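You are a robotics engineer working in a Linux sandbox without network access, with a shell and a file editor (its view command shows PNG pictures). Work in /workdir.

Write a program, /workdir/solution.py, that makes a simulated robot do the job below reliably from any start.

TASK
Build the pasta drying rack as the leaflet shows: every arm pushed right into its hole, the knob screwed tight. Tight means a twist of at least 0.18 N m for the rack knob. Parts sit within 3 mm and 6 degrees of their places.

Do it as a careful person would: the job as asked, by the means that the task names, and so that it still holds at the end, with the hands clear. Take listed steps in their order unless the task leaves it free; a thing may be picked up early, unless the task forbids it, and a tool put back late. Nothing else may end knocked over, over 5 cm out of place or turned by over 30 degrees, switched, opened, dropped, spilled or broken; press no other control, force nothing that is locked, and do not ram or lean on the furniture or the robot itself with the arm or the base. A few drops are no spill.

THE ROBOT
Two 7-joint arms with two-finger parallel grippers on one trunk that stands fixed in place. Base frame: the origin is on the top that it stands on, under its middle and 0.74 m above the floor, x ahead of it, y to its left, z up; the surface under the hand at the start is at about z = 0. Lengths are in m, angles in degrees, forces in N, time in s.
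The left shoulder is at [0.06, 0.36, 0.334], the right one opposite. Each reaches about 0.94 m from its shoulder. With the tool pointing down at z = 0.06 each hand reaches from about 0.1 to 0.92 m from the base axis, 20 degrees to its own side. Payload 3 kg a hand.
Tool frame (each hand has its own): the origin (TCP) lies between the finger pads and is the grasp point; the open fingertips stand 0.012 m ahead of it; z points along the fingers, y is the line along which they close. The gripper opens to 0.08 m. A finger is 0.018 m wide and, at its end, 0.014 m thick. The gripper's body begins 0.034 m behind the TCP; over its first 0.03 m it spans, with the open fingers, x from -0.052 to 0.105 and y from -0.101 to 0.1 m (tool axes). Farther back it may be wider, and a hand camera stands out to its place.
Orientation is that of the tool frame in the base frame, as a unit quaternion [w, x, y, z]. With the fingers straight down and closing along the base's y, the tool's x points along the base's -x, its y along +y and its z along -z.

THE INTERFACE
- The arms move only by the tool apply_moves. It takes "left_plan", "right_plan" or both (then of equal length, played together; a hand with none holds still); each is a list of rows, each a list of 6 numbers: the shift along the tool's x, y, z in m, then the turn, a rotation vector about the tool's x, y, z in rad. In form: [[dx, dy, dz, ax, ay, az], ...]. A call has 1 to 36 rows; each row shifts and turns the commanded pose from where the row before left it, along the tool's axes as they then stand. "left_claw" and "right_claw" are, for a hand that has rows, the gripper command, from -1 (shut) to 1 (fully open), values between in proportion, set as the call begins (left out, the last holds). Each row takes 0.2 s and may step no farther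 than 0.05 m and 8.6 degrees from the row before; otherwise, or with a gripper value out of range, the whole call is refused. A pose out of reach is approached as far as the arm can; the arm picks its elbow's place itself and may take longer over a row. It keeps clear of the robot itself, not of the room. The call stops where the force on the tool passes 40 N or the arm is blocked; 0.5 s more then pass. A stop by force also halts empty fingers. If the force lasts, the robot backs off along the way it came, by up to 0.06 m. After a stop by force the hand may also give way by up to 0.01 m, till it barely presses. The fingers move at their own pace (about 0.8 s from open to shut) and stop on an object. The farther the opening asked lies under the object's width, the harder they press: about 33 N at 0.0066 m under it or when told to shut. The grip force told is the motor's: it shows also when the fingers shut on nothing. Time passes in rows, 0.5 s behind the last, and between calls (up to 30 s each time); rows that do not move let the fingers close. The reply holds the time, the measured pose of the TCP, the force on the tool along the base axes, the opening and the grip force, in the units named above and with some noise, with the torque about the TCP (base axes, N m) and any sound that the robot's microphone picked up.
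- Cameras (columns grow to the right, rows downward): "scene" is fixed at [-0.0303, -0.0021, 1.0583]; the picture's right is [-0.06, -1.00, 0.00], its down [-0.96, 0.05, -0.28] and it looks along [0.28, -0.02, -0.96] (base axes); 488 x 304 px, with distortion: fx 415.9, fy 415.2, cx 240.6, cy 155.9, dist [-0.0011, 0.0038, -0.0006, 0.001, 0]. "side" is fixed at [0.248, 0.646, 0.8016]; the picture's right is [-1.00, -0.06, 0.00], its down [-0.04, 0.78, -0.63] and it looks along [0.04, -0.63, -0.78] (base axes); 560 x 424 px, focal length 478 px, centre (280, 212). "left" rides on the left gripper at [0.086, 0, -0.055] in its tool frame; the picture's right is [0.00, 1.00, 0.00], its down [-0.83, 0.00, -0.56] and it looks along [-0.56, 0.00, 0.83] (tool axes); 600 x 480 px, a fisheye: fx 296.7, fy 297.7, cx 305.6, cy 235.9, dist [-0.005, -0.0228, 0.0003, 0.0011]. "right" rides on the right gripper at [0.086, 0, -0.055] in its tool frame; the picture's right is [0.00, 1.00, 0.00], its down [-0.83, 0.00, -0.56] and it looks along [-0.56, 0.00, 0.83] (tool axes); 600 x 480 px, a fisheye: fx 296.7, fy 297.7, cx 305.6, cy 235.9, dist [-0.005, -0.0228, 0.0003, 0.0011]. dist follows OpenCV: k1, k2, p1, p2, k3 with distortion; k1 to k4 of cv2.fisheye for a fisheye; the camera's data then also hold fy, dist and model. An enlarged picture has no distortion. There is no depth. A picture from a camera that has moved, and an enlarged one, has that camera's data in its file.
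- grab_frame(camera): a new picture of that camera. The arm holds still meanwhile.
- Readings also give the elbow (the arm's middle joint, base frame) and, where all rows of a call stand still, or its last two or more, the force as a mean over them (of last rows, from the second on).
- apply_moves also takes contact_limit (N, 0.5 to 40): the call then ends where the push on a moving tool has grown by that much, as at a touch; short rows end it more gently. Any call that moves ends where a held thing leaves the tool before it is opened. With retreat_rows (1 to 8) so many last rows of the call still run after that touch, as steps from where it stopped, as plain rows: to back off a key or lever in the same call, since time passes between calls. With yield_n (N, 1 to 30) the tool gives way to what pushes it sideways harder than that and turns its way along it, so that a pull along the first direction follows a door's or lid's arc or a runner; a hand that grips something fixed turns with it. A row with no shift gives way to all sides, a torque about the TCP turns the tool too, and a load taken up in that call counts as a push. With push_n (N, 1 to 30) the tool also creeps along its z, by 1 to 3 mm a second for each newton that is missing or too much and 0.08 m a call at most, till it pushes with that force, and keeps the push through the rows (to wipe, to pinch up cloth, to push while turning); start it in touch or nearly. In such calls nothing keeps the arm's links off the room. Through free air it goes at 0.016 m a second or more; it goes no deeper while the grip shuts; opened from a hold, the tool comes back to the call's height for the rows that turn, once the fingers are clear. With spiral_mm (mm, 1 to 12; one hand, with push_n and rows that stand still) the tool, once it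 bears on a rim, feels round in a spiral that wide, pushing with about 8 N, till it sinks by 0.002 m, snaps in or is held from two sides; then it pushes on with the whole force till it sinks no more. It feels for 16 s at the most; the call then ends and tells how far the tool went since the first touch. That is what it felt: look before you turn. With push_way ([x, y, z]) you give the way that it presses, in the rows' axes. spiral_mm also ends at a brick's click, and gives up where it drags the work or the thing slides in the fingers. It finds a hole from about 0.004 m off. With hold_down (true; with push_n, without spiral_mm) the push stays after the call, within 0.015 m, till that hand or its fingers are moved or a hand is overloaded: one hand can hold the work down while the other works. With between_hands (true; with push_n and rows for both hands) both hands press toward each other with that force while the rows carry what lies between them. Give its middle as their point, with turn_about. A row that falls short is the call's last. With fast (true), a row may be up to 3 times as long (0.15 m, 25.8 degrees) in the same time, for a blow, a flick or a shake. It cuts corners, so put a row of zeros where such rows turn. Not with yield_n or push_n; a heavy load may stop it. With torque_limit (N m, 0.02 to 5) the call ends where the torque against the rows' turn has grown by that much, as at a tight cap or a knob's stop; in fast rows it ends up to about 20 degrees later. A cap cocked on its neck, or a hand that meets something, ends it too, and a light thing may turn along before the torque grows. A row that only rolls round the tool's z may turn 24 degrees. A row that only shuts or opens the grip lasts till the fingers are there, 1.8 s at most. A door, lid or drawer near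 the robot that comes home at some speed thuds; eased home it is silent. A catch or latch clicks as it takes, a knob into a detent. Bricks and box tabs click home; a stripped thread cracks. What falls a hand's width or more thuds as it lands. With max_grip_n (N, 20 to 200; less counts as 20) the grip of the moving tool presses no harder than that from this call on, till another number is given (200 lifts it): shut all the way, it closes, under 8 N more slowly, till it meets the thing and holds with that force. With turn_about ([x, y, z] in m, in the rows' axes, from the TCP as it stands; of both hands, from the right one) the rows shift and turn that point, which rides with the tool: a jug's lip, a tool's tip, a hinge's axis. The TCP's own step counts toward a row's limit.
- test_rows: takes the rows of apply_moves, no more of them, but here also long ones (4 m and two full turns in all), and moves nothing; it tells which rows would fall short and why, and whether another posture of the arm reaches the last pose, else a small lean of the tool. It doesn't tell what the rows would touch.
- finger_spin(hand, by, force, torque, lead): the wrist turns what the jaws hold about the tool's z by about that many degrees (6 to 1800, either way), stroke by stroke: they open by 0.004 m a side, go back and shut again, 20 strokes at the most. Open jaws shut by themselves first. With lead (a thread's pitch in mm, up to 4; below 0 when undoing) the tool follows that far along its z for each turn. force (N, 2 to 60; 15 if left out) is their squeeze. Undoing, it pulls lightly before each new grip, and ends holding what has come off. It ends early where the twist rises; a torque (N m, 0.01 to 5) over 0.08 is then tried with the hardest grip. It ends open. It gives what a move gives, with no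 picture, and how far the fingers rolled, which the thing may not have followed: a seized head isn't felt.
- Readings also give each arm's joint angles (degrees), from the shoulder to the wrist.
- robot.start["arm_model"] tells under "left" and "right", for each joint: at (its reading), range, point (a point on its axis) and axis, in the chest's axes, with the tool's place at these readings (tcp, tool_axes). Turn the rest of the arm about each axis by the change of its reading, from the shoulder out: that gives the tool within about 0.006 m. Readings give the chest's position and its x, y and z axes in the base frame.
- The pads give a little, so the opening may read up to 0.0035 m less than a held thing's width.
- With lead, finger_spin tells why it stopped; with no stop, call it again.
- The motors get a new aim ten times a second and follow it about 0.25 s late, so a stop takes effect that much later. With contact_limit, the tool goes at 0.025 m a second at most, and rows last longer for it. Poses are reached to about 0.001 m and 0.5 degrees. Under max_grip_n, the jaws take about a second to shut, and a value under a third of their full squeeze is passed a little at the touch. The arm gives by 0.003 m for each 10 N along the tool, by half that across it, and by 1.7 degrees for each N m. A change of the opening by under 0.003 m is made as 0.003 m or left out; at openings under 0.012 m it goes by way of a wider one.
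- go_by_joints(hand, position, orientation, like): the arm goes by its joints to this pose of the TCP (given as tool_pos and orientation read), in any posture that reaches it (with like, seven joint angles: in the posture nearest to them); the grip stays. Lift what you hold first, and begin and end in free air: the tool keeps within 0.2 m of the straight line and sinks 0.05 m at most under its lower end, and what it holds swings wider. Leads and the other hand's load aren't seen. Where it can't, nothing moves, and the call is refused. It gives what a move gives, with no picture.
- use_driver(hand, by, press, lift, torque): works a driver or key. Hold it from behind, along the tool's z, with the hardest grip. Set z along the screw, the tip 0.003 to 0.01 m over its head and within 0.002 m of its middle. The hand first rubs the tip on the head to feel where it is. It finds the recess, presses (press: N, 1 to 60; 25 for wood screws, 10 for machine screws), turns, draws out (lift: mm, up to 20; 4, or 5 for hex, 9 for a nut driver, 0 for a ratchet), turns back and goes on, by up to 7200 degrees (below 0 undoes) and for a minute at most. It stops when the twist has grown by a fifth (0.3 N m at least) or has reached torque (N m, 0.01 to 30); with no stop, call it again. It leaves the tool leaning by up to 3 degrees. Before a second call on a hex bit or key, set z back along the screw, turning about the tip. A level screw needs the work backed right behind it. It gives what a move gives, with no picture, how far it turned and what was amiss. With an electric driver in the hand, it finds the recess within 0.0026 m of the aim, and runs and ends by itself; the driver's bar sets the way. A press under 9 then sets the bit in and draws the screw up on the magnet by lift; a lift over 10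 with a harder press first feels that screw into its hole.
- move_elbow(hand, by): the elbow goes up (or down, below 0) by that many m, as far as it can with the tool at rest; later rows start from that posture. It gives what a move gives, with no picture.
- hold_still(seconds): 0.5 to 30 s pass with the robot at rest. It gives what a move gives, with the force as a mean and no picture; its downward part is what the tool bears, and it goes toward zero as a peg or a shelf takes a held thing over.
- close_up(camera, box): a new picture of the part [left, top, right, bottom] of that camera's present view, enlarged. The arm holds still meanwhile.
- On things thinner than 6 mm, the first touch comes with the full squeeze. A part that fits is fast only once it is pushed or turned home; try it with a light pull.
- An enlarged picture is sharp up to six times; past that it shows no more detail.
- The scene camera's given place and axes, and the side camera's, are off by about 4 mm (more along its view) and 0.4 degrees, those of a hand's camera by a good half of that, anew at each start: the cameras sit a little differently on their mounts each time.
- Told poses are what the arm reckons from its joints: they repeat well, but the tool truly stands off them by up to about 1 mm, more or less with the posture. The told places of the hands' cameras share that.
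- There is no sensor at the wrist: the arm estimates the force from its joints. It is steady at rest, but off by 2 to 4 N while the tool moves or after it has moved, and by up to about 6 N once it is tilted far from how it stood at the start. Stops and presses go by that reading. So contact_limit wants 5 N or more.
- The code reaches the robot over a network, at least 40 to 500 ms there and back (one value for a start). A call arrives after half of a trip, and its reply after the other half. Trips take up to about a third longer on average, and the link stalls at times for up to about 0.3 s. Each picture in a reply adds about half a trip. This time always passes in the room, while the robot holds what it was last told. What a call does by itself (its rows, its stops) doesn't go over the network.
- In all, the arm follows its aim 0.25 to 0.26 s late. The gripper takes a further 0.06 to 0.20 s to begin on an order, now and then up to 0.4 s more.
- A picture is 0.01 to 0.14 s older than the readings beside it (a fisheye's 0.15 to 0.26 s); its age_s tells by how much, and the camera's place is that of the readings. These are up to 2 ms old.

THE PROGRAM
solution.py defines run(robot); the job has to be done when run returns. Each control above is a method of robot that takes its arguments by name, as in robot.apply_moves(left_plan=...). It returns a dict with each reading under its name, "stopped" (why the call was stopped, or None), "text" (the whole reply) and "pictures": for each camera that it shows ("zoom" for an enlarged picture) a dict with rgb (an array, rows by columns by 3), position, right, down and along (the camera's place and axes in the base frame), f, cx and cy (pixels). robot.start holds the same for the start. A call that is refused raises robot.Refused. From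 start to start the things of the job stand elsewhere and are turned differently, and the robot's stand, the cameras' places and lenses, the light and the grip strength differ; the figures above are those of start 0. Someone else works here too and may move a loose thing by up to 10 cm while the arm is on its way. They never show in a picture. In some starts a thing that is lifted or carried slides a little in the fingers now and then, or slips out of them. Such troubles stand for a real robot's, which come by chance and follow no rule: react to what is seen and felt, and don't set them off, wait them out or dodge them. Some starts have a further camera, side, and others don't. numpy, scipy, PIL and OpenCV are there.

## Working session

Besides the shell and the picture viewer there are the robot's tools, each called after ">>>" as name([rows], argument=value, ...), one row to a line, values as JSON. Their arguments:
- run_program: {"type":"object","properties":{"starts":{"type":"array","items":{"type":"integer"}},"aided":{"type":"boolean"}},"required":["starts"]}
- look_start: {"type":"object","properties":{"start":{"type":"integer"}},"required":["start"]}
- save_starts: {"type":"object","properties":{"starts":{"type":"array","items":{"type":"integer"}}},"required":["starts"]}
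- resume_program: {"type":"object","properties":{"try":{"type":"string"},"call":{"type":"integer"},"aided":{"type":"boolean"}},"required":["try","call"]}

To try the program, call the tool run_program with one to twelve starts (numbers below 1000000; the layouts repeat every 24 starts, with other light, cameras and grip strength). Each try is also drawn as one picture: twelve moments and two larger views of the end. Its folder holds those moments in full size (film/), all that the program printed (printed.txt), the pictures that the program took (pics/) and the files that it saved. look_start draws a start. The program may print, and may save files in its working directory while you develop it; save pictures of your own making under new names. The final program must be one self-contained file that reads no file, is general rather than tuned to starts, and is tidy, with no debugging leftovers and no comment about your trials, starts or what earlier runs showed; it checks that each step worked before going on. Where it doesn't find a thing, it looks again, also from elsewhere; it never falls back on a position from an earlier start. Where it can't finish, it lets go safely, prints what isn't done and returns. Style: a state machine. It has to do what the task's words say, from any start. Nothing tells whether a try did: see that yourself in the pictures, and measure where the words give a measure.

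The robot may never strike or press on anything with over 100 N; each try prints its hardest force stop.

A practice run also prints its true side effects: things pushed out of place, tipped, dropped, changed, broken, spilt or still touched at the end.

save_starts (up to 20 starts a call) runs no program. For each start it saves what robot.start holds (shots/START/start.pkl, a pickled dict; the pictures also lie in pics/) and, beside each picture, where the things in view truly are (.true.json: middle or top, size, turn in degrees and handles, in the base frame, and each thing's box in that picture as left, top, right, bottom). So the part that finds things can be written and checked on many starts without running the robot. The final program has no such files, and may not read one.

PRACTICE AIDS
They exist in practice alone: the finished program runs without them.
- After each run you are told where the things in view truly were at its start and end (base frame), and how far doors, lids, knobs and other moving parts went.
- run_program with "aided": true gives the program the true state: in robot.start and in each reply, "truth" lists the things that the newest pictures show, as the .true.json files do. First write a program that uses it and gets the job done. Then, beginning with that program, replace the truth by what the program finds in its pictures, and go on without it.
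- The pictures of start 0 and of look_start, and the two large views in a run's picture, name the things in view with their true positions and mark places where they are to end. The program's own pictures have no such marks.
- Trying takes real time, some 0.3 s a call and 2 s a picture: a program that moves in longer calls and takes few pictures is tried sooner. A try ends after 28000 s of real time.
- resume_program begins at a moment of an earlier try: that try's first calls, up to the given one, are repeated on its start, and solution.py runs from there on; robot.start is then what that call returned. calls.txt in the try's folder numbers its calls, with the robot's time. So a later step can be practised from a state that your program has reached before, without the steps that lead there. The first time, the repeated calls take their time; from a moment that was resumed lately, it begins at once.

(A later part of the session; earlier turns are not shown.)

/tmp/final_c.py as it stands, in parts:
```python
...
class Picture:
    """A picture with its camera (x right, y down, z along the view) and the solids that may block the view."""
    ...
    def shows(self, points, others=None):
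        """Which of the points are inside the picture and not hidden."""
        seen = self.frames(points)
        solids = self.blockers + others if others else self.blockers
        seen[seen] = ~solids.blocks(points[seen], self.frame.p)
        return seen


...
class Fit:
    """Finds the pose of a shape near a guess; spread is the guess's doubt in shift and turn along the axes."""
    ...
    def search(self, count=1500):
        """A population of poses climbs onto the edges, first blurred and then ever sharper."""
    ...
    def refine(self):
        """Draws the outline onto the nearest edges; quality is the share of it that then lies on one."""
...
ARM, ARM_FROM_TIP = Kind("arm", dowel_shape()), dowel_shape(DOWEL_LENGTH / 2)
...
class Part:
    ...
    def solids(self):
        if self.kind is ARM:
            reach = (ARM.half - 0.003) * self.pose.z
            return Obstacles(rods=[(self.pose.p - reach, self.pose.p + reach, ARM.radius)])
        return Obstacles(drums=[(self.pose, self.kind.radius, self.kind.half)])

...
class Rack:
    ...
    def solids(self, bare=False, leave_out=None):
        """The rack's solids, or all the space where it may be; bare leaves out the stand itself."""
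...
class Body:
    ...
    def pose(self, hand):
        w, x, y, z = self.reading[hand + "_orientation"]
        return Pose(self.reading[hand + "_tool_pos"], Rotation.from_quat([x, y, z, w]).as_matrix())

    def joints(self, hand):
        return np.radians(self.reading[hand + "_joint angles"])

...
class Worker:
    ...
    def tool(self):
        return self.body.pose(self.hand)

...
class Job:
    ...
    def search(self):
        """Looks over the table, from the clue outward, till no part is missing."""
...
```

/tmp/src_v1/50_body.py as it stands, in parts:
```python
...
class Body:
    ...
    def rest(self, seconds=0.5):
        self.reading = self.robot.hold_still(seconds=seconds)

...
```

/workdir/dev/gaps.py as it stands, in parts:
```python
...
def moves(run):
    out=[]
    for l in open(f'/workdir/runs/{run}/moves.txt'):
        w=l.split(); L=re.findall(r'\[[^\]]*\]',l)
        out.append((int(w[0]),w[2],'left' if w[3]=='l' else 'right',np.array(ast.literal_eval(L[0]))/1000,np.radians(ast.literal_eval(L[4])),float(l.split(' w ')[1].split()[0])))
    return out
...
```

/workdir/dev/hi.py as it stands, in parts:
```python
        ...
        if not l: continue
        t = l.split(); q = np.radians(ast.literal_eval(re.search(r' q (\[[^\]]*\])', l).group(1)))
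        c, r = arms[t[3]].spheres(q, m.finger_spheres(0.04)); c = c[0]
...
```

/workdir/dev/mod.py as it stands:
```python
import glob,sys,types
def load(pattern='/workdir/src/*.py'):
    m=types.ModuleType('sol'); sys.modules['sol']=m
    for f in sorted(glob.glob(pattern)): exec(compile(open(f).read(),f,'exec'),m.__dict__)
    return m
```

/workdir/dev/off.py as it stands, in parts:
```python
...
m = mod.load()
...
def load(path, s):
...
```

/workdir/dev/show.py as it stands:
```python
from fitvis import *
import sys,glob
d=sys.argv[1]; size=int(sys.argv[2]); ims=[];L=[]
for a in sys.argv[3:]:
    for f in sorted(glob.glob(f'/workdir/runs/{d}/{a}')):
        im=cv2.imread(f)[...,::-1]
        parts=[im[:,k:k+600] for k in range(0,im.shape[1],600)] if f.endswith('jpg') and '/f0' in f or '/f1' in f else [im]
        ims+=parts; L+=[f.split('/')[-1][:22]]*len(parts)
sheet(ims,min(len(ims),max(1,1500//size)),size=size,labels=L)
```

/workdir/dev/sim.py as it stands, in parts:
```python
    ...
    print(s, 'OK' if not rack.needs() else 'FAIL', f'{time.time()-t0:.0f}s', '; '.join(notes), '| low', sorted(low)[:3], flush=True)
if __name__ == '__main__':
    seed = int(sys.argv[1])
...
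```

```bash
cd /workdir && ./py dev/show.py 060_start109 450 'f0382*' 'f0388*' 'f0394*' 'f0400*' 'f0406*' 'f0411*' 'f0416*' 'f0418*' 'f0379*'; grep -E 'CHOOSE -> PICK' runs/058_start92/log.txt | awk '{c=substr($3,2)+0} c>360 && c<385' | cut -c1-120; awk '$1>=380 && $1<=419' runs/060_start109/moves.txt | cut -c1-150
```

```text
  822  568.0 c371 CHOOSE -> PICK arm [389.5, -445.3, 24.1] right INSERT (2, 2) score 0.19 q[-91.0, -51.0, 94.0, 160.0, 7
380 601.4 apply l 3 [186.6, -40.1, 214.7] [0.018, 0.327, 0.945, -0.007] F [1.4, -2.9, -1.6] M [0.19, 0.06, -0.02] w 0.0107 q [57.5, -12.4, 15.7, 152.0
381 602.4 apply l 2 [185.8, -39.0, 214.7] [0.018, 0.331, 0.943, -0.007] F [2.3, -3.1, -0.9] M [0.28, 0.12, -0.04] w 0.0107 q [57.7, -12.6, 15.6, 152.2
383 606.7 apply l 17 [192.9, -44.7, 214.6] [0.019, 0.33, 0.944, -0.007] F [-3.0, 2.8, 1.4] M [-0.04, 0.18, -0.13] w 0.0107 q [57.0, -11.3, 15.5, 150.9
384 608.3 apply l 5 [187.2, -40.5, 215.7] [0.016, 0.331, 0.943, -0.006] F [2.4, -1.5, -0.8] M [0.24, 0.25, -0.07] w 0.0107 q [57.4, -12.3, 15.7, 151.7
386 609.5 apply l 2 [186.6, -39.6, 214.5] [0.012, 0.327, 0.945, -0.007] F [1.5, -1.1, -0.5] M [0.19, 0.13, -0.05] w 0.0107 q [57.5, -12.2, 15.6, 151.7
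387 610.5 apply l 2 [185.7, -39.5, 215.2] [0.011, 0.327, 0.945, -0.002] F [1.6, -1.1, -0.8] M [0.19, 0.16, -0.14] w 0.0107 q [57.4, -12.3, 15.8, 151.4
389 614.8 apply l 17 [192.7, -45.5, 214.5] [0.012, 0.327, 0.945, -0.002] F [-3.3, 3.4, 1.9] M [-0.17, -0.02, -0.06] w 0.0107 q [56.8, -10.8, 15.7, 150
390 616.4 apply l 5 [187.3, -40.4, 214.5] [0.011, 0.328, 0.945, -0.006] F [0.9, 0.2, -0.2] M [0.02, 0.09, -0.02] w 0.0107 q [57.3, -12.0, 15.7, 151.5,
392 617.6 apply l 2 [186.3, -39.6, 212.1] [-0.011, 0.328, 0.945, 0.002] F [1.4, -0.6, -0.3] M [0.0, 0.25, -0.01] w 0.0107 q [57.4, -10.9, 15.2, 150.2,
393 618.6 apply l 2 [186.2, -39.7, 211.1] [-0.011, 0.328, 0.945, 0.002] F [1.1, -0.1, 0.5] M [-0.05, 0.17, 0.01] w 0.0107 q [57.4, -10.8, 15.2, 150.3,
395 622.9 apply l 17 [193.8, -44.6, 210.9] [-0.01, 0.329, 0.944, 0.002] F [-5.9, 3.9, 3.0] M [-0.12, 0.01, -0.01] w 0.0107 q [56.8, -9.6, 15.0, 149.1,
396 624.5 apply l 5 [188.6, -40.9, 211.1] [-0.011, 0.328, 0.945, 0.002] F [-0.5, -1.7, 0.7] M [0.26, 0.0, -0.08] w 0.0107 q [57.1, -10.5, 15.2, 149.9,
398 625.8 apply l 2 [185.8, -39.9, 216.2] [-0.022, 0.328, 0.944, 0.009] F [-0.2, -0.8, -0.1] M [0.14, 0.02, -0.12] w 0.0107 q [57.3, -10.8, 15.2, 149.
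399 626.8 apply l 2 [187.0, -40.0, 216.2] [-0.021, 0.324, 0.946, 0.004] F [0.3, -1.2, -0.1] M [0.11, 0.12, -0.11] w 0.0107 q [57.2, -11.0, 15.0, 149.2
401 631.0 apply l 17 [193.7, -46.4, 216.5] [-0.018, 0.325, 0.946, 0.004] F [-5.6, 3.9, 1.9] M [-0.17, -0.11, -0.14] w 0.0107 q [56.7, -9.7, 14.9, 147.
402 632.6 apply l 5 [187.5, -41.3, 216.2] [-0.022, 0.328, 0.944, 0.006] F [-0.1, -0.7, -0.3] M [0.08, -0.06, 0.0] w 0.0107 q [57.1, -10.6, 15.1, 148.8
404 633.9 apply l 2 [186.2, -39.3, 209.0] [-0.027, 0.328, 0.944, 0.01] F [2.1, -0.1, -0.2] M [0.02, 0.22, 0.0] w 0.0107 q [57.0, -9.8, 15.2, 149.1, 6.
405 634.8 apply l 2 [186.2, -40.4, 208.8] [-0.027, 0.328, 0.944, 0.01] F [1.7, 0.4, -0.2] M [-0.03, 0.15, 0.02] w 0.0107 q [57.0, -9.6, 15.2, 148.9, 6
407 639.1 apply l 17 [192.9, -45.5, 209.1] [-0.03, 0.328, 0.944, 0.01] F [-5.0, 3.3, 2.3] M [-0.04, 0.05, -0.01] w 0.0107 q [56.5, -8.3, 15.0, 147.5, 
408 640.7 apply l 5 [187.7, -41.2, 208.9] [-0.027, 0.324, 0.945, 0.007] F [0.9, -1.2, 0.1] M [0.11, 0.07, 0.0] w 0.0107 q [56.8, -9.5, 15.3, 148.8, 6.
410 641.9 apply l 2 [188.4, -38.5, 214.2] [-0.037, 0.328, 0.944, 0.01] F [1.0, -1.1, -0.2] M [0.11, 0.15, -0.15] w 0.0107 q [56.8, -10.1, 14.8, 148.3,
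412 646.2 apply l 17 [194.7, -44.6, 212.6] [-0.036, 0.328, 0.944, 0.01] F [-4.9, 3.3, 0.2] M [0.04, 0.02, -0.1] w 0.0107 q [56.3, -8.6, 14.7, 147.0, 6
413 647.8 apply l 5 [189.9, -39.6, 214.1] [-0.039, 0.328, 0.944, 0.014] F [1.3, -1.9, -0.8] M [0.23, 0.11, -0.1] w 0.0107 q [56.5, -9.6, 15.0, 147.6, 
415 649.0 apply l 2 [185.0, -42.3, 213.8] [-0.044, 0.332, 0.942, 0.015] F [1.8, -2.4, -0.2] M [0.23, 0.24, -0.06] w 0.0107 q [56.8, -9.2, 15.2, 147.2,
417 653.3 apply l 17 [194.1, -49.0, 214.0] [-0.044, 0.332, 0.942, 0.015] F [1.0, -1.1, 0.6] M [-0.02, 0.17, -0.07] w 0.0107 q [56.2, -7.6, 14.9, 145.5
419 655.4 apply l 6 [202.1, -55.4, 213.7] [-0.044, 0.326, 0.944, 0.014] F [0.1, 0.0, 0.2] M [0.03, -0.06, 0.07] w 0.0107 q [55.7, -6.2, 14.7, 143.9, 6
```

View /workdir/dev/v.png

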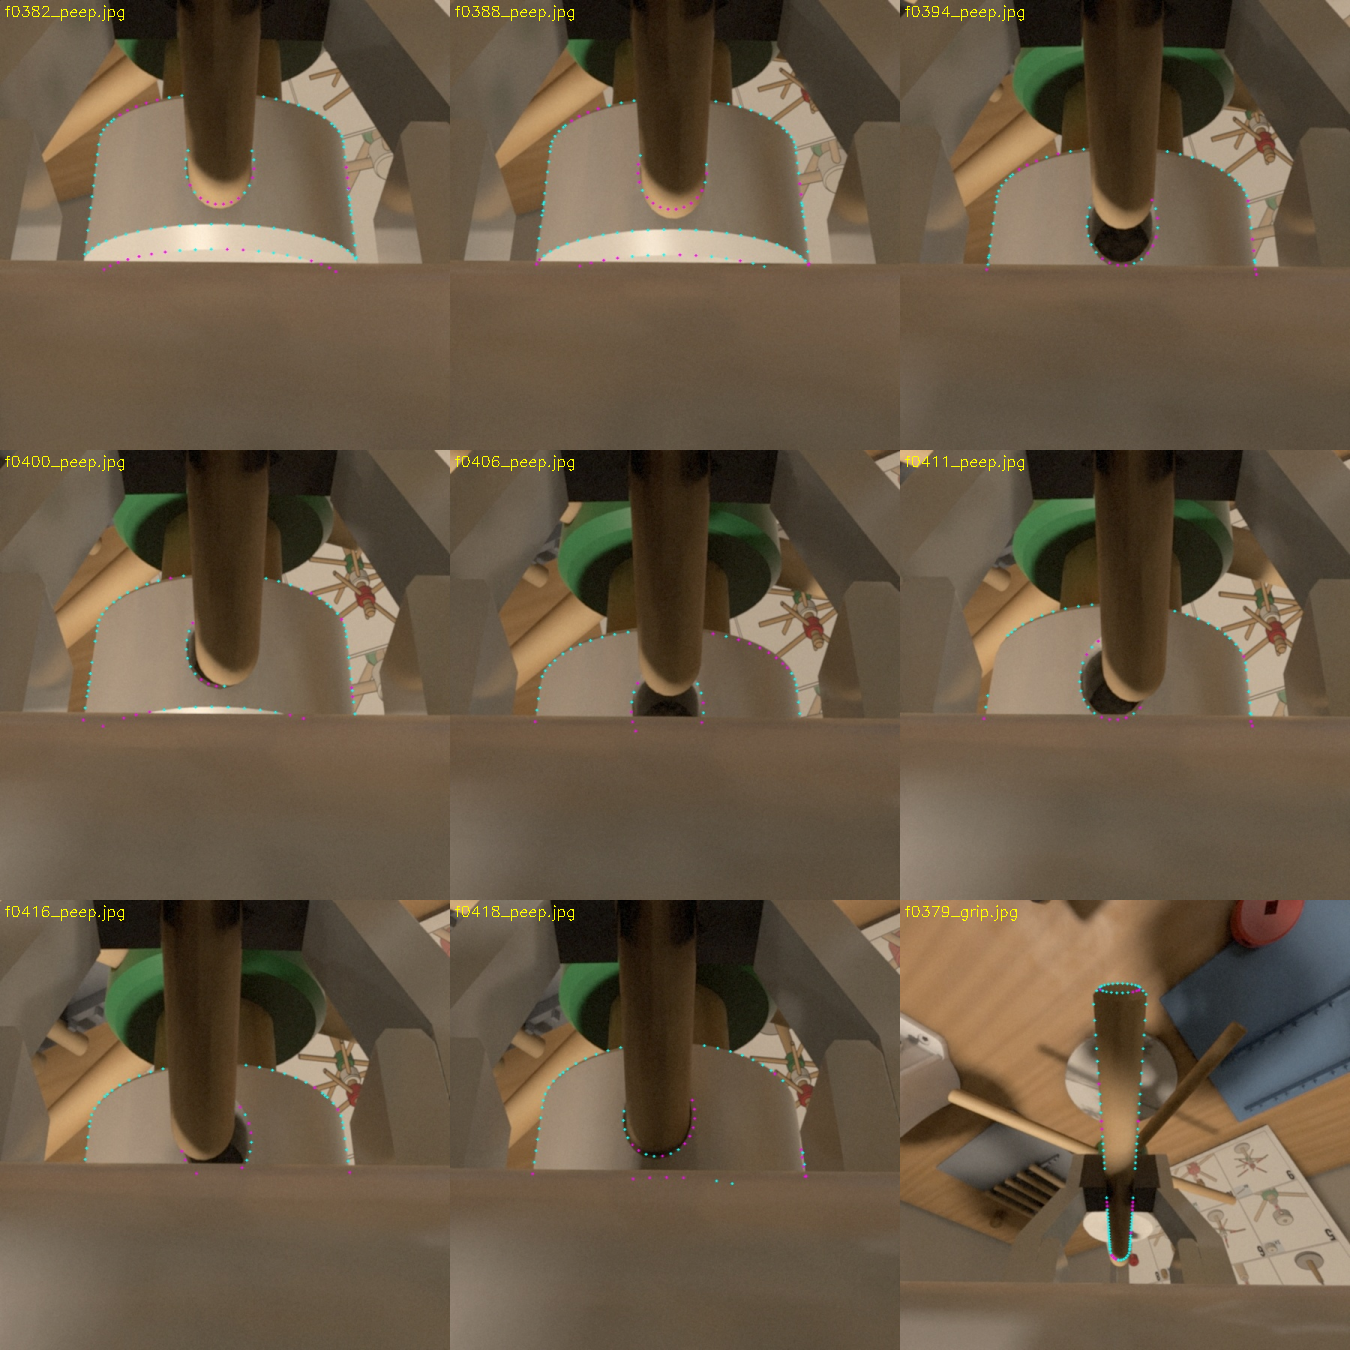

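```bash
cd /workdir && ./py dev/show.py 060_start112 600 'f0386*' 'f0392*' 'f0395*' 'f0397*'; cat dev/g4.py; ls runs/060_start112/pics | sed -n '200,206p'; ls runs/060_start112/k03[89]*
```

```text
"""per insertion: changes of the grip estimate and the entries"""
import glob, re, sys, numpy as np
n = bad = 0
for run in sys.argv[1:]:
  for d in sorted(glob.glob(f'/workdir/runs/{run}_start*')):
    cur = None
    for l in open(d + '/log.txt'):
        if 'CHOOSE -> PICK arm' in l and 'INSERT' in l: cur = []; c = l.split()[2]
        elif cur is not None and 'fit grip' in l:
            m = re.search(r'(c\d+) +fit grip q([\d.]+).* d\[(.*?)\] \[(.*?)\]', l); t = eval('[' + m[3] + ']'); r = eval('[' + m[4] + ']')
            cur.append((m[1], float(m[2]), t[0], t[2], r[1]))
        elif cur is not None and ' enter ' in l: cur.append('T' if 'True' in l else 'F')
        elif cur is not None and ('INSERT ->' in l or 'SETBACK' in l):
            fits = [x for x in cur if isinstance(x, tuple)]; n += 1; bad += 'F' in cur
            if 'F' in cur or any(abs(f[3]) > 1.6 or abs(f[4]) > 1.2 for f in fits[1:]):
                print(d[-11:], ' '.join(x if isinstance(x, str) else f'{x[0]}:q{x[1]}({x[2]},{x[3]},{x[4]})' for x in cur[:7]))
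            cur = None
print(n, bad)
396_zoom.png
401_zoom.json
401_zoom.png
406_zoom.json
406_zoom.png
410_zoom.json
410_zoom.png
runs/060_start112/k0386_INSERT.pkl
```

View /workdir/dev/v.png

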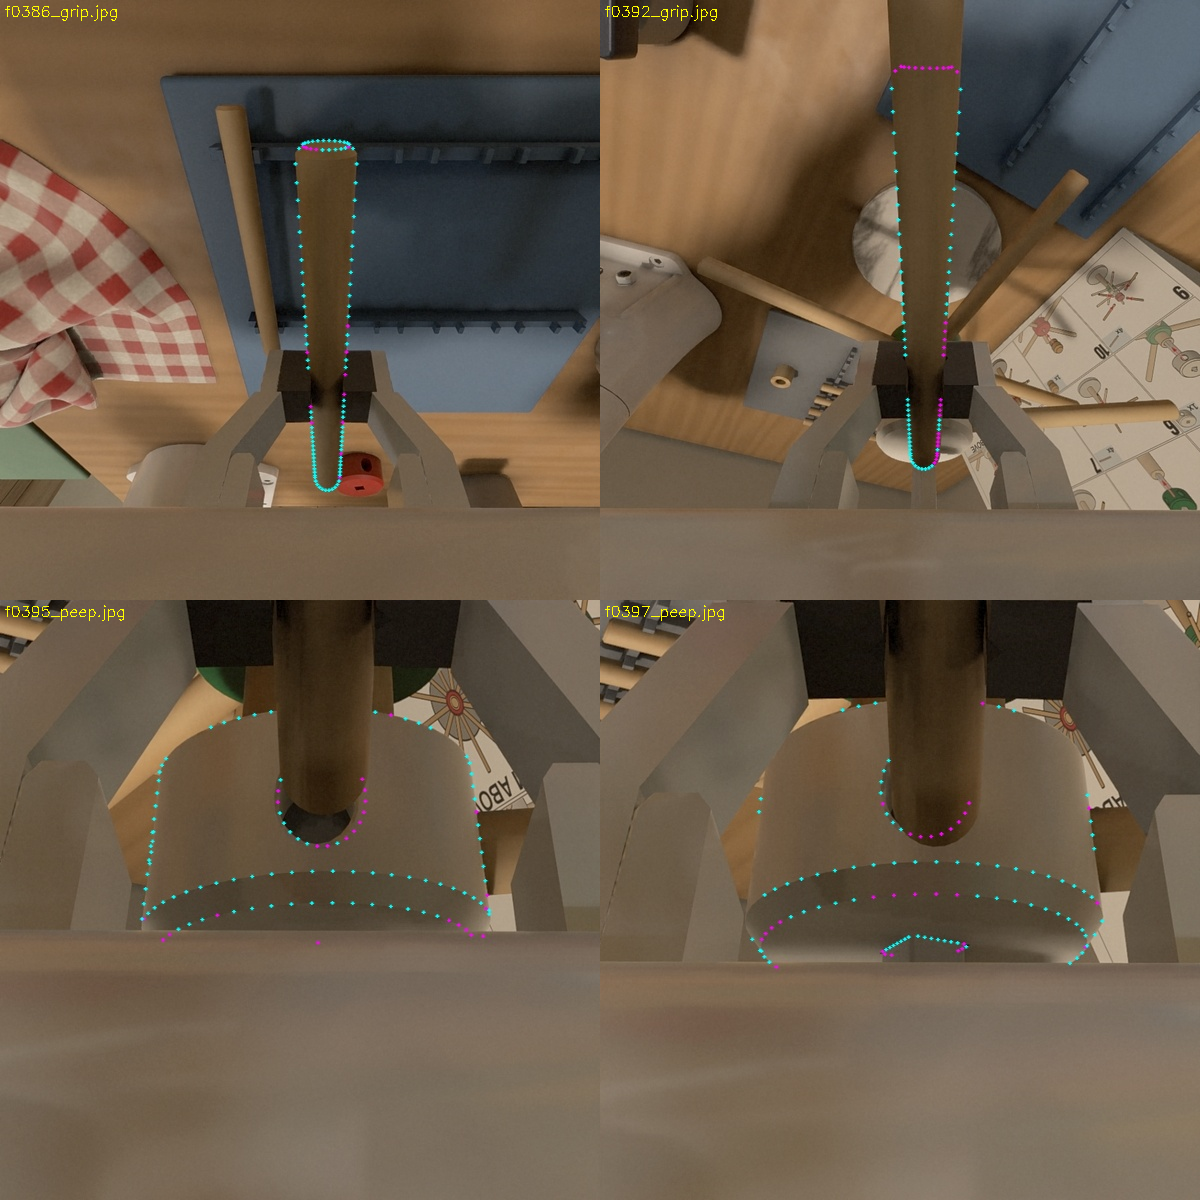

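```bash
cd /workdir && ls runs/060_start112/pics | grep -E '^(3[6-9]|40)[0-9]_zoom.png' | tr '\n' ' '; sed -n '384,400p' runs/060_start112/calls.txt; cat runs/060_start112/pics/396_zoom.json | tr -d ' \n' | cut -c1-700; ls runs/060_start112/pics | wc -l; grep -c close_up runs/060_start112/calls.txt; cat src/40_camera.py | sed -n 1,75p
```

```text
366_zoom.png 370_zoom.png 376_zoom.png 382_zoom.png 384_zoom.png 386_zoom.png 388_zoom.png 395_zoom.png 396_zoom.png 401_zoom.png 406_zoom.png 384 585.3 s apply_moves
385 587.5 s apply_moves
386 587.6 s close_up
387 591.5 s go_by_joints
388 595.0 s go_by_joints
389 596.2 s apply_moves
390 596.3 s close_up
391 598.1 s apply_moves
392 598.2 s close_up
393 599.6 s apply_moves
394 600.6 s apply_moves
395 600.7 s close_up
396 605.0 s apply_moves
397 605.0 s close_up
398 607.0 s apply_moves
399 608.0 s apply_moves
400 609.0 s apply_moves
{"position":[0.4701,-0.2343,0.4001],"right":[-0.8677,-0.4972,0.0],"down":[-0.4107,0.7168,0.5635],"along":[-0.2801,0.489,-0.8261],"f":633.0,"cx":71.7,"cy":421.0,"age_s":0.235}
432
209
# ---------------------------------------------------------------- pictures


def smooth(image, sigma):
    return cv2.GaussianBlur(image, (0, 0), sigma)


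def sample(image, pixels):
    """The image's values at these (column, row) places; zero outside it."""
    at = np.asarray(pixels, np.float32)
    return cv2.remap(image, at, None, cv2.INTER_LINEAR, borderMode=cv2.BORDER_CONSTANT)


def doubled(normal):
    """A direction as its doubled angle, in which opposite directions are the same."""
    x, y = normal[..., 0], normal[..., 1]
    return np.stack([x * x - y * y, 2 * x * y], -1)


class Edges:
    """The edges of an image, judged by contrast relative to the brightness so that shade matters little."""

    def __init__(self, rgb, sigma=1.2):
        image = smooth(rgb.astype(np.float32), sigma)
        level = smooth(image, 4 * sigma) + 12
        self.dx = cv2.Sobel(image, -1, 1, 0, scale=sigma / 8) / level
        self.dy = cv2.Sobel(image, -1, 0, 1, scale=sigma / 8) / level
        self.faint = max(0.012, 3 * float(np.median(np.linalg.norm(self.dx[::4, ::4], axis=2))))
        self.blurred = {}

    @cached_property
    def lines(self):
        """Thin edges, as doubled directions of a length that saturates with the contrast."""
        dx, dy = self.dx, self.dy
        tensor = np.dstack([(dx * dx - dy * dy).sum(2), 2 * (dx * dy).sum(2)])
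        power = np.linalg.norm(tensor, axis=2)
        angle = np.arctan2(tensor[..., 1], tensor[..., 0]) / 2
        grid = np.dstack(np.meshgrid(np.arange(power.shape[1]), np.arange(power.shape[0])))
        normal = np.dstack([np.cos(angle), np.sin(angle)])
        crest = (power >= sample(power, grid + normal)) & (power > sample(power, grid - normal))
        beside = np.minimum(sample(power, grid + 3 * normal), sample(power, grid - 3 * normal))
        sharp = np.maximum(power - beside, 0) * crest
        return (tensor / (power[..., None] + 1e-12) * (sharp / (sharp + self.faint ** 2))[..., None]).astype(np.float32)

    def field(self, blur):
        """The thin edges spread by a blur, each with a crest of about one."""
        if blur not in self.blurred:
            self.blurred[blur] = smooth(self.lines, blur) * np.float32(2.5 * blur)
        return self.blurred[blur]

    def support(self, pixels, normals, blur):
        """For each row of outline points, how well edges of their direction lie under each."""
        return np.clip((sample(self.field(blur), pixels) * doubled(normals)).sum(-1), -0.5, 1)

    def nearest(self, pixels, normals, reach):
        """Offset along each normal to the likeliest edge within reach, and that edge's clearness."""
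        steps = np.arange(-reach - 1, reach + 1.25, 0.5)
        at = pixels[:, None] + steps[:, None] * normals[:, None]
        dx, dy = sample(self.dx, at), sample(self.dy, at)
        nx, ny = normals[:, 0, None, None], normals[:, 1, None, None]
        across, along = ((dx * nx + dy * ny) ** 2).sum(2), ((dy * nx - dx * ny) ** 2).sum(2)
        power = np.maximum(across - 3 * along, 0)
        before, peak, after = across[:, :-4], across[:, 2:-2], across[:, 4:]
        crest = (peak >= across[:, 1:-3]) & (peak > across[:, 3:-1])
        clear = crest * (power / (power + self.faint ** 2))[:, 2:-2]
        rows, best = np.arange(len(at)), np.argmax(clear / (1 + (steps[2:-2] / reach) ** 2), axis=1)
        shift = (after - before) / (2 * np.maximum(2 * peak - before - after, 1e-12))
        return steps[2:-2][best] + np.clip(shift[rows, best], -0.5, 0.5), clear[rows, best]


class Picture:
    """A picture with its camera (x right, y down, z along the view) and the solids that may block the view."""

    def __init__(self, data, correction=None, blockers=None):
        self.rgb = data["rgb"]
```

```bash
cd /workdir && cp /tmp/final_c.py solution.py && cat > dev/gset.py <<'E'
"""the second look at each held arm, replayed offline"""
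from off import *
import re, ast, os
def cases(runs):
    for d in sorted(d for r in runs for d in glob.glob(f'/workdir/runs/{r}*')):
        s = int(d.split('start')[1])
        zooms = sorted(glob.glob(d + '/pics/*_zoom.png'), key=lambda f: int(os.path.basename(f).split('_')[0]))
        calls = [int(l.split()[0]) for l in open(d + '/calls.txt') if 'close_up' in l]
        assert len(calls) == len(zooms), d
        pic = dict(zip(calls, zooms)); moves = {int(l.split()[0]): l for l in open(d + '/moves.txt')}
        lines = open(d + '/log.txt').read().split('\n')
        for i, l in enumerate(lines):
            if 'PICK -> INSERT' not in l: continue
            c0 = int(l.split()[2][1:]); rest = []
            for x in lines[i + 1:]:
                if 'INSERT ->' in x or 'SETBACK' in x: rest.append(x); break
                rest.append(x)
            g = [x for x in rest if 'fit grip' in x]
            if not g: continue
            c = int(g[0].split()[2][1:]); flags = ''.join('T' if 'True' in x else 'F' for x in rest if ' enter ' in x) + ('!' if 'SETBACK' in rest[-1] else '')
            j = load(f'{d}/k{c0:04d}_INSERT.pkl', s); h = j.worker.hand
            def put(c):
                mv = moves[max(k for k in moves if k < c)]; lists = [ast.literal_eval(x) for x in re.findall(r'\[[^\]]*\]', mv)[:5]]
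                r = j.body.reading; r[h + '_tool_pos'] = np.array(lists[0]) / 1000; r[h + '_orientation'] = lists[1]; r[h + '_joint angles'] = lists[4]; r[h + '_width'] = float(re.search(r' w ([\d.]+)', mv)[1])
                a = json.load(open(pic[c][:-3] + 'json')); a['rgb'] = cv2.imread(pic[c])[..., ::-1].copy()
                return m.Picture(a, j.body.correction[h], j.body.solids(h))
            yield os.path.basename(d), c0, c, flags, j, put
if __name__ == '__main__':
    import sys
    out = []
    for name, c0, c, flags, j, put in cases(sys.argv[2:]):
        p = put(c); tool = j.worker.tool; pose = tool * j.worker.held.pose
        tip0 = pose(-m.ARM.half * m.UP); shows = bool(p.shows(pose([-m.ARM.half * m.UP]))[0])
        spread = (0.002, 0.0006, 0.002, 0.01, 0.05 * shows, 0.01)
        row = dict(name=name, c0=c0, c=c, flags=flags, shows=shows)
        for key, fit in (('ref', m.Fit([p], m.ARM.rough, pose, spread, tool.R).refine()), ('sea', m.Fit([p], m.ARM.rough, pose, spread, tool.R).search())):
            row[key] = (fit.quality, float(fit.ends), *(1000 * (fit.pose(-m.ARM.half * m.UP) - tip0) @ tool.R))
        out.append(row)
    pickle.dump(out, open(sys.argv[1], 'wb'))
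E
time (timeout 570 ./py dev/gset.py /tmp/g1.pkl 058 060_start10 060_start11 > /tmp/s1.txt 2>&1 & timeout 570 ./py dev/gset.py /tmp/g2.pkl 059 060_start12 060_start13 > /tmp/s2.txt 2>&1; wait); tail -3 /tmp/s1.txt /tmp/s2.txt
./py - <<'P'
import pickle, numpy as np
R = pickle.load(open('/tmp/g1.pkl','rb')) + pickle.load(open('/tmp/g2.pkl','rb'))
print(len(R))
for r in R:
    a, b = np.array(r['ref']), np.array(r['sea'])
    if r['flags'] != 'T' or np.linalg.norm(a[2:] - b[2:]) > 1.0 or b[1] < 0.4:
        print(r['name'][-12:], r['c'], r['flags'], int(r['shows']), 'ref', a.round(2).tolist(), 'sea', b.round(2).tolist())
P
```

```text
433
058_start81 202 FFFT 1 ref [0.79, 0.82, -0.23, -0.44, 0.56] sea [0.79, 0.82, -0.23, -0.45, 0.56]
058_start82 215 T 1 ref [0.48, 0.28, 0.04, 0.59, -0.75] sea [0.87, 0.72, 1.89, 0.58, -1.34]
058_start83 162 T 1 ref [0.69, 0.29, 0.01, -1.14, -0.67] sea [0.86, 0.84, -0.99, -1.18, -0.3]
058_start83 384 T 1 ref [0.64, 0.36, -0.44, 0.2, -0.52] sea [0.69, 0.66, 0.66, 0.2, -0.86]
058_start84 255 T 1 ref [0.73, 0.23, -0.24, 0.04, -0.75] sea [0.84, 0.73, -2.03, 0.05, -0.15]
058_start84 282 T 1 ref [0.66, 0.17, -0.03, 0.53, -0.69] sea [0.85, 0.93, 1.13, 0.51, -1.01]
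058_start84 451 T 1 ref [0.75, 0.43, -0.83, -0.04, 0.68] sea [0.83, 0.8, 1.14, -0.06, 0.07]
058_start84 481 FT 1 ref [0.66, 0.33, 0.1, 0.1, -0.72] sea [0.78, 0.51, -0.97, 0.27, 2.27]
058_start84 593 T 1 ref [0.7, 0.12, -0.79, -0.07, 0.06] sea [0.87, 0.65, 2.57, -0.09, -0.98]
058_start84 618 T 1 ref [0.78, 0.22, -0.02, 0.51, -0.3] sea [0.9, 0.83, -1.34, 0.46, 0.15]
058_start84 647 T 1 ref [0.43, 0.15, -0.27, 0.74, 0.22] sea [0.82, 0.7, 1.28, 0.67, -0.29]
058_start85 401 T 1 ref [0.23, 0.31, -0.03, 0.33, 0.45] sea [0.85, 0.83, -0.05, -1.53, -0.1]
058_start85 513 T 1 ref [0.65, 0.08, 0.68, -0.84, -0.78] sea [0.85, 0.74, -0.64, -0.83, -0.32]
058_start88 235 T 1 ref [0.72, 0.51, -0.28, -0.71, 0.33] sea [0.83, 0.72, 1.18, -0.67, -0.21]
058_start88 572 FT 0 ref [0.76, 0.0, 0.07, -0.46, 0.42] sea [0.76, 0.0, 0.06, -0.47, 0.45]
058_start88 609 T 1 ref [0.53, 0.44, -0.89, -1.15, 0.77] sea [0.88, 0.85, 1.08, -1.03, 0.16]
058_start88 637 T 1 ref [0.68, 0.14, -0.45, 0.45, 0.01] sea [0.79, 0.79, 0.65, 0.49, -0.36]
058_start89 253 T 1 ref [0.16, 0.15, -0.25, 0.02, 0.34] sea [0.68, 0.71, 0.24, 1.79, -0.51]
058_start89 501 FT 1 ref [0.71, 0.67, -0.82, -0.16, -0.33] sea [0.77, 0.52, -0.82, 0.26, 2.82]
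058_start90 378 T 1 ref [0.69, 0.26, 0.2, 0.27, -0.43] sea [0.77, 0.64, -1.07, 0.27, -0.0]
058_start90 407 T 1 ref [0.72, 0.17, -0.25, -0.71, -0.27] sea [0.85, 0.79, -1.5, -0.73, 0.16]
058_start91 150 T 1 ref [0.7, 0.29, -0.26, -0.55, 0.65] sea [0.81, 0.75, 0.8, -0.53, 0.35]
058_start92 392 FFFFFT 1 ref [0.81, 0.66, -0.41, 0.52, 1.27] sea [0.82, 0.74, -0.42, 0.48, 1.0]
058_start93 258 T 1 ref [0.49, 0.1, 0.18, 0.25, 0.18] sea [0.72, 0.56, -1.09, 0.13, 0.51]
058_start93 285 T 1 ref [0.65, 0.1, -0.61, 0.12, 1.16] sea [0.8, 0.69, 1.17, 0.09, 0.54]
058_start93 482 FFT 0 ref [0.78, 0.0, 0.04, -0.73, -0.98] sea [0.78, 0.0, 0.06, -0.74, -1.05]
058_start93 595 T 1 ref [0.68, 0.53, -0.37, -0.44, -0.22] sea [0.72, 0.49, 1.6, -0.42, -0.78]
058_start93 660 T 1 ref [0.73, 0.45, -0.5, 0.37, 0.71] sea [0.78, 0.79, 1.29, 0.33, 0.1]
058_start94 199 T 1 ref [0.5, 0.32, -0.62, -1.86, 0.71] sea [0.83, 0.64, 1.03, -1.58, 0.42]
058_start94 292 T 1 ref [0.73, 0.4, -0.28, -0.48, 0.72] sea [0.85, 0.91, 1.56, -0.49, 0.09]
058_start94 438 T 1 ref [0.67, 0.08, 0.07, 0.35, -0.38] sea [0.76, 0.57, -0.89, 0.33, -0.06]
058_start94 470 T 1 ref [0.53, 0.45, -0.29, -1.62, 1.2] sea [0.91, 0.81, 1.8, -1.45, 0.61]
058_start94 550 T 1 ref [0.45, 0.11, -0.19, -1.35, 0.91] sea [0.77, 0.62, 0.99, -1.2, 0.53]
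058_start94 610 T 1 ref [0.75, 0.5, -0.1, -0.94, 1.25] sea [0.8, 0.81, 1.85, -0.96, 0.62]
058_start94 636 T 1 ref [0.23, 0.18, -0.87, 0.17, 0.39] sea [0.86, 0.85, -0.71, 1.72, -1.35]
060_start105 243 T 1 ref [0.69, 0.23, 0.14, -0.68, -0.65] sea [0.86, 0.9, -1.3, -0.62, -0.08]
060_start105 350 T 1 ref [0.67, 0.22, 0.04, -0.22, -0.39] sea [0.79, 0.64, -1.52, -0.19, 0.17]
060_start105 418 T 1 ref [0.42, 0.2, 0.37, -1.42, -0.43] sea [0.84, 0.84, -1.25, -1.3, 0.17]
060_start105 557 T 1 ref [0.62, 0.14, -0.21, -0.38, -0.21] sea [0.82, 0.75, -1.31, -0.48, 0.25]
060_start106 195 T 1 ref [0.29, 0.18, 0.12, -0.03, 0.16] sea [0.74, 0.57, 0.45, 1.42, 0.18]
060_start106 256 T 1 ref [0.43, 0.15, -0.06, -0.85, -0.18] sea [0.81, 0.73, -1.16, -0.52, 0.33]
060_start106 377 T 1 ref [0.74, 0.31, 0.2, 0.32, 0.24] sea [0.84, 0.82, 1.21, 0.32, -0.05]
060_start106 406 T 1 ref [0.68, 0.17, -0.53, -0.03, -0.8] sea [0.76, 0.64, -1.49, -0.06, -0.49]
060_start106 526 T 1 ref [0.75, 0.24, 0.54, -0.27, -0.45] sea [0.82, 0.76, 0.61, -0.27, 2.03]
060_start107 177 T 1 ref [0.52, 0.4, -0.39, 1.15, -0.38] sea [0.84, 0.82, 1.02, 1.03, -0.83]
060_start107 401 T 1 ref [0.58, 0.25, 0.11, 0.18, -0.67] sea [0.71, 0.8, -0.92, 0.18, -0.29]
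060_start107 552 T 1 ref [0.84, 0.55, 0.19, 0.05, 0.23] sea [0.82, 0.57, 0.21, 0.04, 1.36]
060_start107 609 T 1 ref [0.45, 0.3, 0.08, -1.29, 0.22] sea [0.77, 0.82, -0.98, -1.11, 0.56]
060_start109 231 T 1 ref [0.73, 0.41, -0.29, 0.5, 0.92] sea [0.86, 0.83, 1.42, 0.5, 0.44]
060_start109 379 FFFFFFT 1 ref [0.76, 0.77, -0.28, -0.35, 0.05] sea [0.78, 0.66, -0.19, -0.39, 3.18]
060_start109 445 T 1 ref [0.64, 0.15, 0.32, -0.28, -0.16] sea [0.78, 0.76, -0.76, -0.27, 0.2]
060_start109 475 T 1 ref [0.67, 0.26, 0.16, -0.26, -0.52] sea [0.75, 0.66, -0.98, -0.29, -0.12]
060_start109 505 T 0 ref [0.84, 0.0, -0.1, -0.52, 0.4] sea [0.74, 0.0, 0.04, -0.55, 0.1]
060_start109 579 T 1 ref [0.71, 0.46, -0.39, 0.29, 0.97] sea [0.83, 0.82, 1.35, 0.29, 0.49]
060_start109 610 T 1 ref [0.68, 0.25, -0.51, 1.32, 0.91] sea [0.84, 0.84, 0.87, 1.32, 0.5]
060_start109 645 T 1 ref [0.71, 0.21, -0.46, -0.32, -0.78] sea [0.83, 0.79, -1.72, -0.28, -0.41]
060_start109 677 T 1 ref [0.68, 0.45, 0.4, -0.76, 0.59] sea [0.81, 0.81, 1.39, -0.7, 0.19]
060_start112 392 T! 1 ref [0.53, 0.03, -0.35, 0.65, -1.25] sea [0.52, 0.02, 1.72, -0.23, 7.72]
060_start112 567 T 1 ref [0.67, 0.16, 0.49, -0.56, -0.23] sea [0.81, 0.83, -0.78, -0.59, 0.19]
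060_start112 594 T 0 ref [0.79, 0.0, -0.01, -1.1, 0.54] sea [0.77, 0.0, -0.97, -1.0, 0.44]
060_start112 659 T 1 ref [0.6, 0.13, 0.02, -1.1, 0.39] sea [0.84, 0.62, 1.37, -1.11, -0.01]
060_start118 194 T 1 ref [0.68, 0.26, -0.31, 0.17, -0.68] sea [0.81, 0.71, -1.61, 0.2, -0.23]
060_start118 331 T 1 ref [0.68, 0.29, -0.27, -0.48, -0.83] sea [0.84, 0.83, -1.5, -0.45, -0.37]
060_start118 509 T 1 ref [0.66, 0.16, 0.18, 0.55, -0.26] sea [0.79, 0.6, -1.17, 0.59, 0.2]
060_start118 570 T 1 ref [0.63, 0.14, 0.23, -0.64, -0.45] sea [0.78, 0.66, -1.09, -0.66, 0.01]
060_start118 596 T 1 ref [0.75, 0.31, -0.0, -0.41, 0.94] sea [0.87, 0.87, 1.18, -0.4, 0.53]
059_start100 545 T 0 ref [0.72, 0.0, 0.42, 0.28, -0.07] sea [0.72, 0.0, 0.42, 0.29, -0.06]
059_start100 575 T 1 ref [0.68, 0.46, -0.61, -0.6, 0.73] sea [0.7, 0.54, 1.11, -0.58, 0.17]
059_start100 606 T 1 ref [0.66, 0.23, -0.13, 0.79, -0.22] sea [0.8, 0.78, -1.43, 0.77, 0.22]
059_start100 637 T 1 ref [0.62, 0.26, -0.3, 0.57, 0.76] sea [0.79, 0.81, 0.91, 0.62, 0.35]
059_start101 190 T 1 ref [0.71, 0.24, 0.2, -0.42, -0.21] sea [0.82, 0.7, -1.11, -0.44, 0.22]
059_start101 516 T 0 ref [0.64, 0.0, -0.33, -0.37, -0.43] sea [0.64, 0.0, 0.91, -0.34, -0.1]
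059_start101 547 T 1 ref [0.72, 0.25, 0.26, -0.98, -0.56] sea [0.8, 0.79, -1.32, -0.91, -0.05]
059_start101 604 T 1 ref [0.68, 0.26, 0.28, 0.0, -0.26] sea [0.78, 0.68, -0.98, 0.02, 0.17]
059_start102 187 T 1 ref [0.64, 0.1, 0.19, -0.07, -0.18] sea [0.82, 0.87, -1.17, -0.1, 0.32]
059_start102 496 T 1 ref [0.72, 0.43, -0.49, -0.47, 1.12] sea [0.83, 0.88, 1.18, -0.51, 0.54]
059_start102 526 T 1 ref [0.76, 0.5, -0.19, 0.77, 0.82] sea [0.79, 0.82, 1.73, 0.72, 0.26]
059_start103 259 T 1 ref [0.25, 0.18, 0.1, -0.81, 0.08] sea [0.68, 0.6, 1.03, -0.8, -0.34]
059_start103 289 T 1 ref [0.78, 0.47, -0.7, 0.27, 0.73] sea [0.83, 0.8, 1.2, 0.29, 0.11]
059_start103 362 T 1 ref [0.51, 0.37, -1.55, 0.27, 0.46] sea [0.77, 0.67, 0.55, 0.32, -0.53]
059_start103 420 T 1 ref [0.5, 0.12, -0.56, -0.27, 1.14] sea [0.71, 0.62, 0.71, -0.19, 0.49]
059_start104 206 T 1 ref [0.73, 0.27, 0.44, 0.49, -0.77] sea [0.85, 0.81, -0.74, 0.47, -0.37]
059_start104 239 T 1 ref [0.71, 0.16, -0.36, 0.44, -0.96] sea [0.77, 0.62, -0.38, 0.11, 1.6]
059_start104 273 T 1 ref [0.55, 0.06, -0.22, 0.81, -1.2] sea [0.84, 0.81, -1.37, 0.89, -0.55]
059_start104 346 T 1 ref [0.75, 0.44, -0.07, -0.15, 1.26] sea [0.84, 0.88, 1.7, -0.15, 0.68]
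059_start104 548 T 1 ref [0.64, 0.16, -0.43, -0.93, 0.78] sea [0.73, 0.64, 1.35, -0.92, 0.18]
059_start104 578 T 1 ref [0.66, 0.44, -0.26, 0.77, 1.46] sea [0.76, 0.73, 1.51, 0.76, 0.88]
059_start110 577 T 1 ref [0.77, 0.54, -0.35, -0.24, 0.48] sea [0.83, 0.79, 1.27, -0.21, -0.09]
059_start111 221 T 1 ref [0.74, 0.49, -1.0, 0.23, 0.13] sea [0.82, 0.87, 0.88, 0.22, -0.47]
059_start111 429 FFFFFF! 1 ref [0.79, 0.72, 0.32, -0.44, -0.44] sea [0.79, 0.68, 0.46, -0.49, 2.82]
059_start111 642 T 0 ref [0.75, 0.0, -0.6, -0.31, -0.88] sea [0.75, 0.0, -0.64, -0.29, -0.79]
059_start119 398 T 1 ref [0.68, 0.18, -0.79, -0.15, 0.18] sea [0.8, 0.72, 0.87, -0.14, -0.35]
059_start119 429 T 1 ref [0.21, 0.25, -0.15, 0.47, 0.31] sea [0.79, 0.82, -0.0, -1.77, -0.47]
059_start119 508 T 1 ref [0.61, 0.11, 0.39, 0.14, -0.85] sea [0.75, 0.7, -0.68, 0.14, -0.5]
059_start119 533 T 0 ref [0.77, 0.0, -0.56, -1.13, 0.56] sea [0.75, 0.0, -1.52, -1.11, 0.21]
059_start119 566 T 0 ref [0.73, 0.0, 0.36, -0.6, -1.27] sea [0.74, 0.0, 0.37, -0.59, -1.33]
059_start123 177 T 1 ref [0.68, 0.59, 0.55, 1.45, -0.34] sea [0.66, 0.38, 0.88, 1.4, -0.51]
059_start123 264 T 1 ref [0.54, 0.31, -0.99, -0.27, 0.06] sea [0.8, 0.61, -0.03, -0.36, -0.39]
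059_start123 344 T 1 ref [0.68, 0.14, 0.1, 0.22, -1.03] sea [0.79, 0.7, -1.28, 0.23, -0.57]
059_start123 539 T 1 ref [0.73, 0.21, 0.21, 0.05, -0.64] sea [0.87, 0.9, -1.51, 0.01, -0.06]
059_start96 375 T 1 ref [0.67, 0.45, -0.74, 0.06, 0.18] sea [0.76, 0.86, -0.71, -0.98, -0.45]
059_start96 443 T 1 ref [0.51, 0.27, 0.23, 1.1, -0.35] sea [0.84, 0.87, -0.99, 0.98, 0.14]
059_start96 480 T 1 ref [0.65, 0.24, 0.31, 0.2, -0.59] sea [0.76, 0.62, -0.8, 0.22, -0.21]
059_start96 615 T 1 ref [0.66, 0.46, -0.92, -0.06, 0.31] sea [0.76, 0.52, 0.83, -0.1, -0.26]
059_start97 185 T 1 ref [0.69, 0.32, 0.5, -0.07, -0.83] sea [0.72, 0.5, -1.07, -0.06, -0.33]
059_start97 211 T 1 ref [0.66, 0.23, -0.39, 0.53, 0.38] sea [0.82, 0.88, 0.97, 0.5, -0.04]
059_start97 351 T 1 ref [0.66, 0.21, -0.67, 0.73, -0.11] sea [0.79, 0.85, 1.07, 0.76, -0.64]
059_start97 416 T 1 ref [0.67, 0.2, 0.36, -0.87, -0.19] sea [0.76, 0.71, -1.28, -0.84, 0.38]
059_start97 683 T 1 ref [0.47, 0.17, -0.1, -1.18, 0.01] sea [0.79, 0.73, -1.36, -1.03, 0.46]
059_start98 234 T 1 ref [0.62, 0.42, -0.35, -0.07, 0.55] sea [0.76, 0.51, 1.48, -0.06, -0.0]
059_start98 316 T 1 ref [0.67, 0.11, -0.3, 0.57, 0.42] sea [0.85, 0.73, 0.96, 0.57, 0.02]
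059_start98 370 T 1 ref [0.26, 0.14, -0.58, -0.64, 0.07] sea [0.58, 0.35, -1.17, -0.65, 0.37]
059_start98 480 T 1 ref [0.65, 0.15, -0.14, -0.16, 0.19] sea [0.81, 0.87, 0.83, -0.16, -0.14]
060_start122 356 T 1 ref [0.76, 0.25, -0.11, -0.34, 0.34] sea [0.87, 0.85, 1.05, -0.33, -0.03]
060_start122 408 T 1 ref [0.48, 0.25, 0.13, -0.37, 0.55] sea [0.81, 0.72, -1.13, -0.44, 1.15]
060_start122 576 T 1 ref [0.76, 0.33, -0.25, 0.6, -1.97] sea [0.87, 0.82, -1.31, 0.6, -1.65]
060_start122 604 T 1 ref [0.51, 0.36, -0.44, 0.57, 0.47] sea [0.79, 0.77, 0.79, 0.53, 0.02]
060_start124 285 T 1 ref [0.56, 0.09, -0.37, 0.37, 1.23] sea [0.82, 0.7, 1.32, 0.32, 0.37]
060_start124 474 T 1 ref [0.69, 0.25, -0.21, -0.47, 1.34] sea [0.79, 0.85, 1.34, -0.42, 0.79]
060_start124 608 T 1 ref [0.66, 0.35, 0.04, 0.8, -1.17] sea [0.76, 0.64, -1.24, 0.85, -0.64]
060_start124 687 T 1 ref [0.66, 0.31, 0.17, 0.25, -0.73] sea [0.79, 0.71, -1.25, 0.29, -0.28]
060_start126 426 T 1 ref [0.58, 0.12, 0.35, 0.01, -0.69] sea [0.71, 0.62, -0.68, 0.06, -0.49]
060_start127 393 T 1 ref [0.7, 0.18, -0.22, -0.01, -0.66] sea [0.77, 0.39, -1.05, 0.0, -0.38]
060_start127 559 T 1 ref [0.44, 0.33, 0.65, 0.96, 0.79] sea [0.79, 0.81, -0.41, 0.96, 1.34]
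060_start128 260 T 1 ref [0.69, 0.27, -0.61, -0.01, 0.28] sea [0.83, 0.8, 0.8, 0.02, -0.12]
060_start128 365 T 1 ref [0.72, 0.44, -1.12, -0.31, -0.79] sea [0.78, 0.7, 0.86, -0.38, -1.35]
060_start128 422 T 1 ref [0.65, 0.21, -0.25, -0.8, -0.59] sea [0.74, 0.56, -1.39, -0.76, -0.2]
060_start128 569 T 1 ref [0.44, 0.14, -0.66, 0.09, -0.37] sea [0.67, 0.29, -0.86, 0.11, 0.05]
060_start134 130 T 1 ref [0.7, 0.24, -0.72, 1.18, -1.73] sea [0.78, 0.61, -2.25, 1.2, -1.19]
060_start134 361 T 1 ref [0.74, 0.29, -0.41, -0.47, -0.39] sea [0.85, 0.85, -1.39, -0.44, -0.04]
060_start134 526 T 1 ref [0.69, 0.32, -0.18, 1.05, 0.19] sea [0.77, 0.59, 0.85, 1.04, -0.13]
060_start134 583 T 1 ref [0.78, 0.29, -0.03, -0.22, 0.16] sea [0.84, 0.67, -1.03, -0.24, 0.51]
real	0m28.002s
user	0m54.084s
sys	0m1.102s
tail: option used in invalid context -- 3
```

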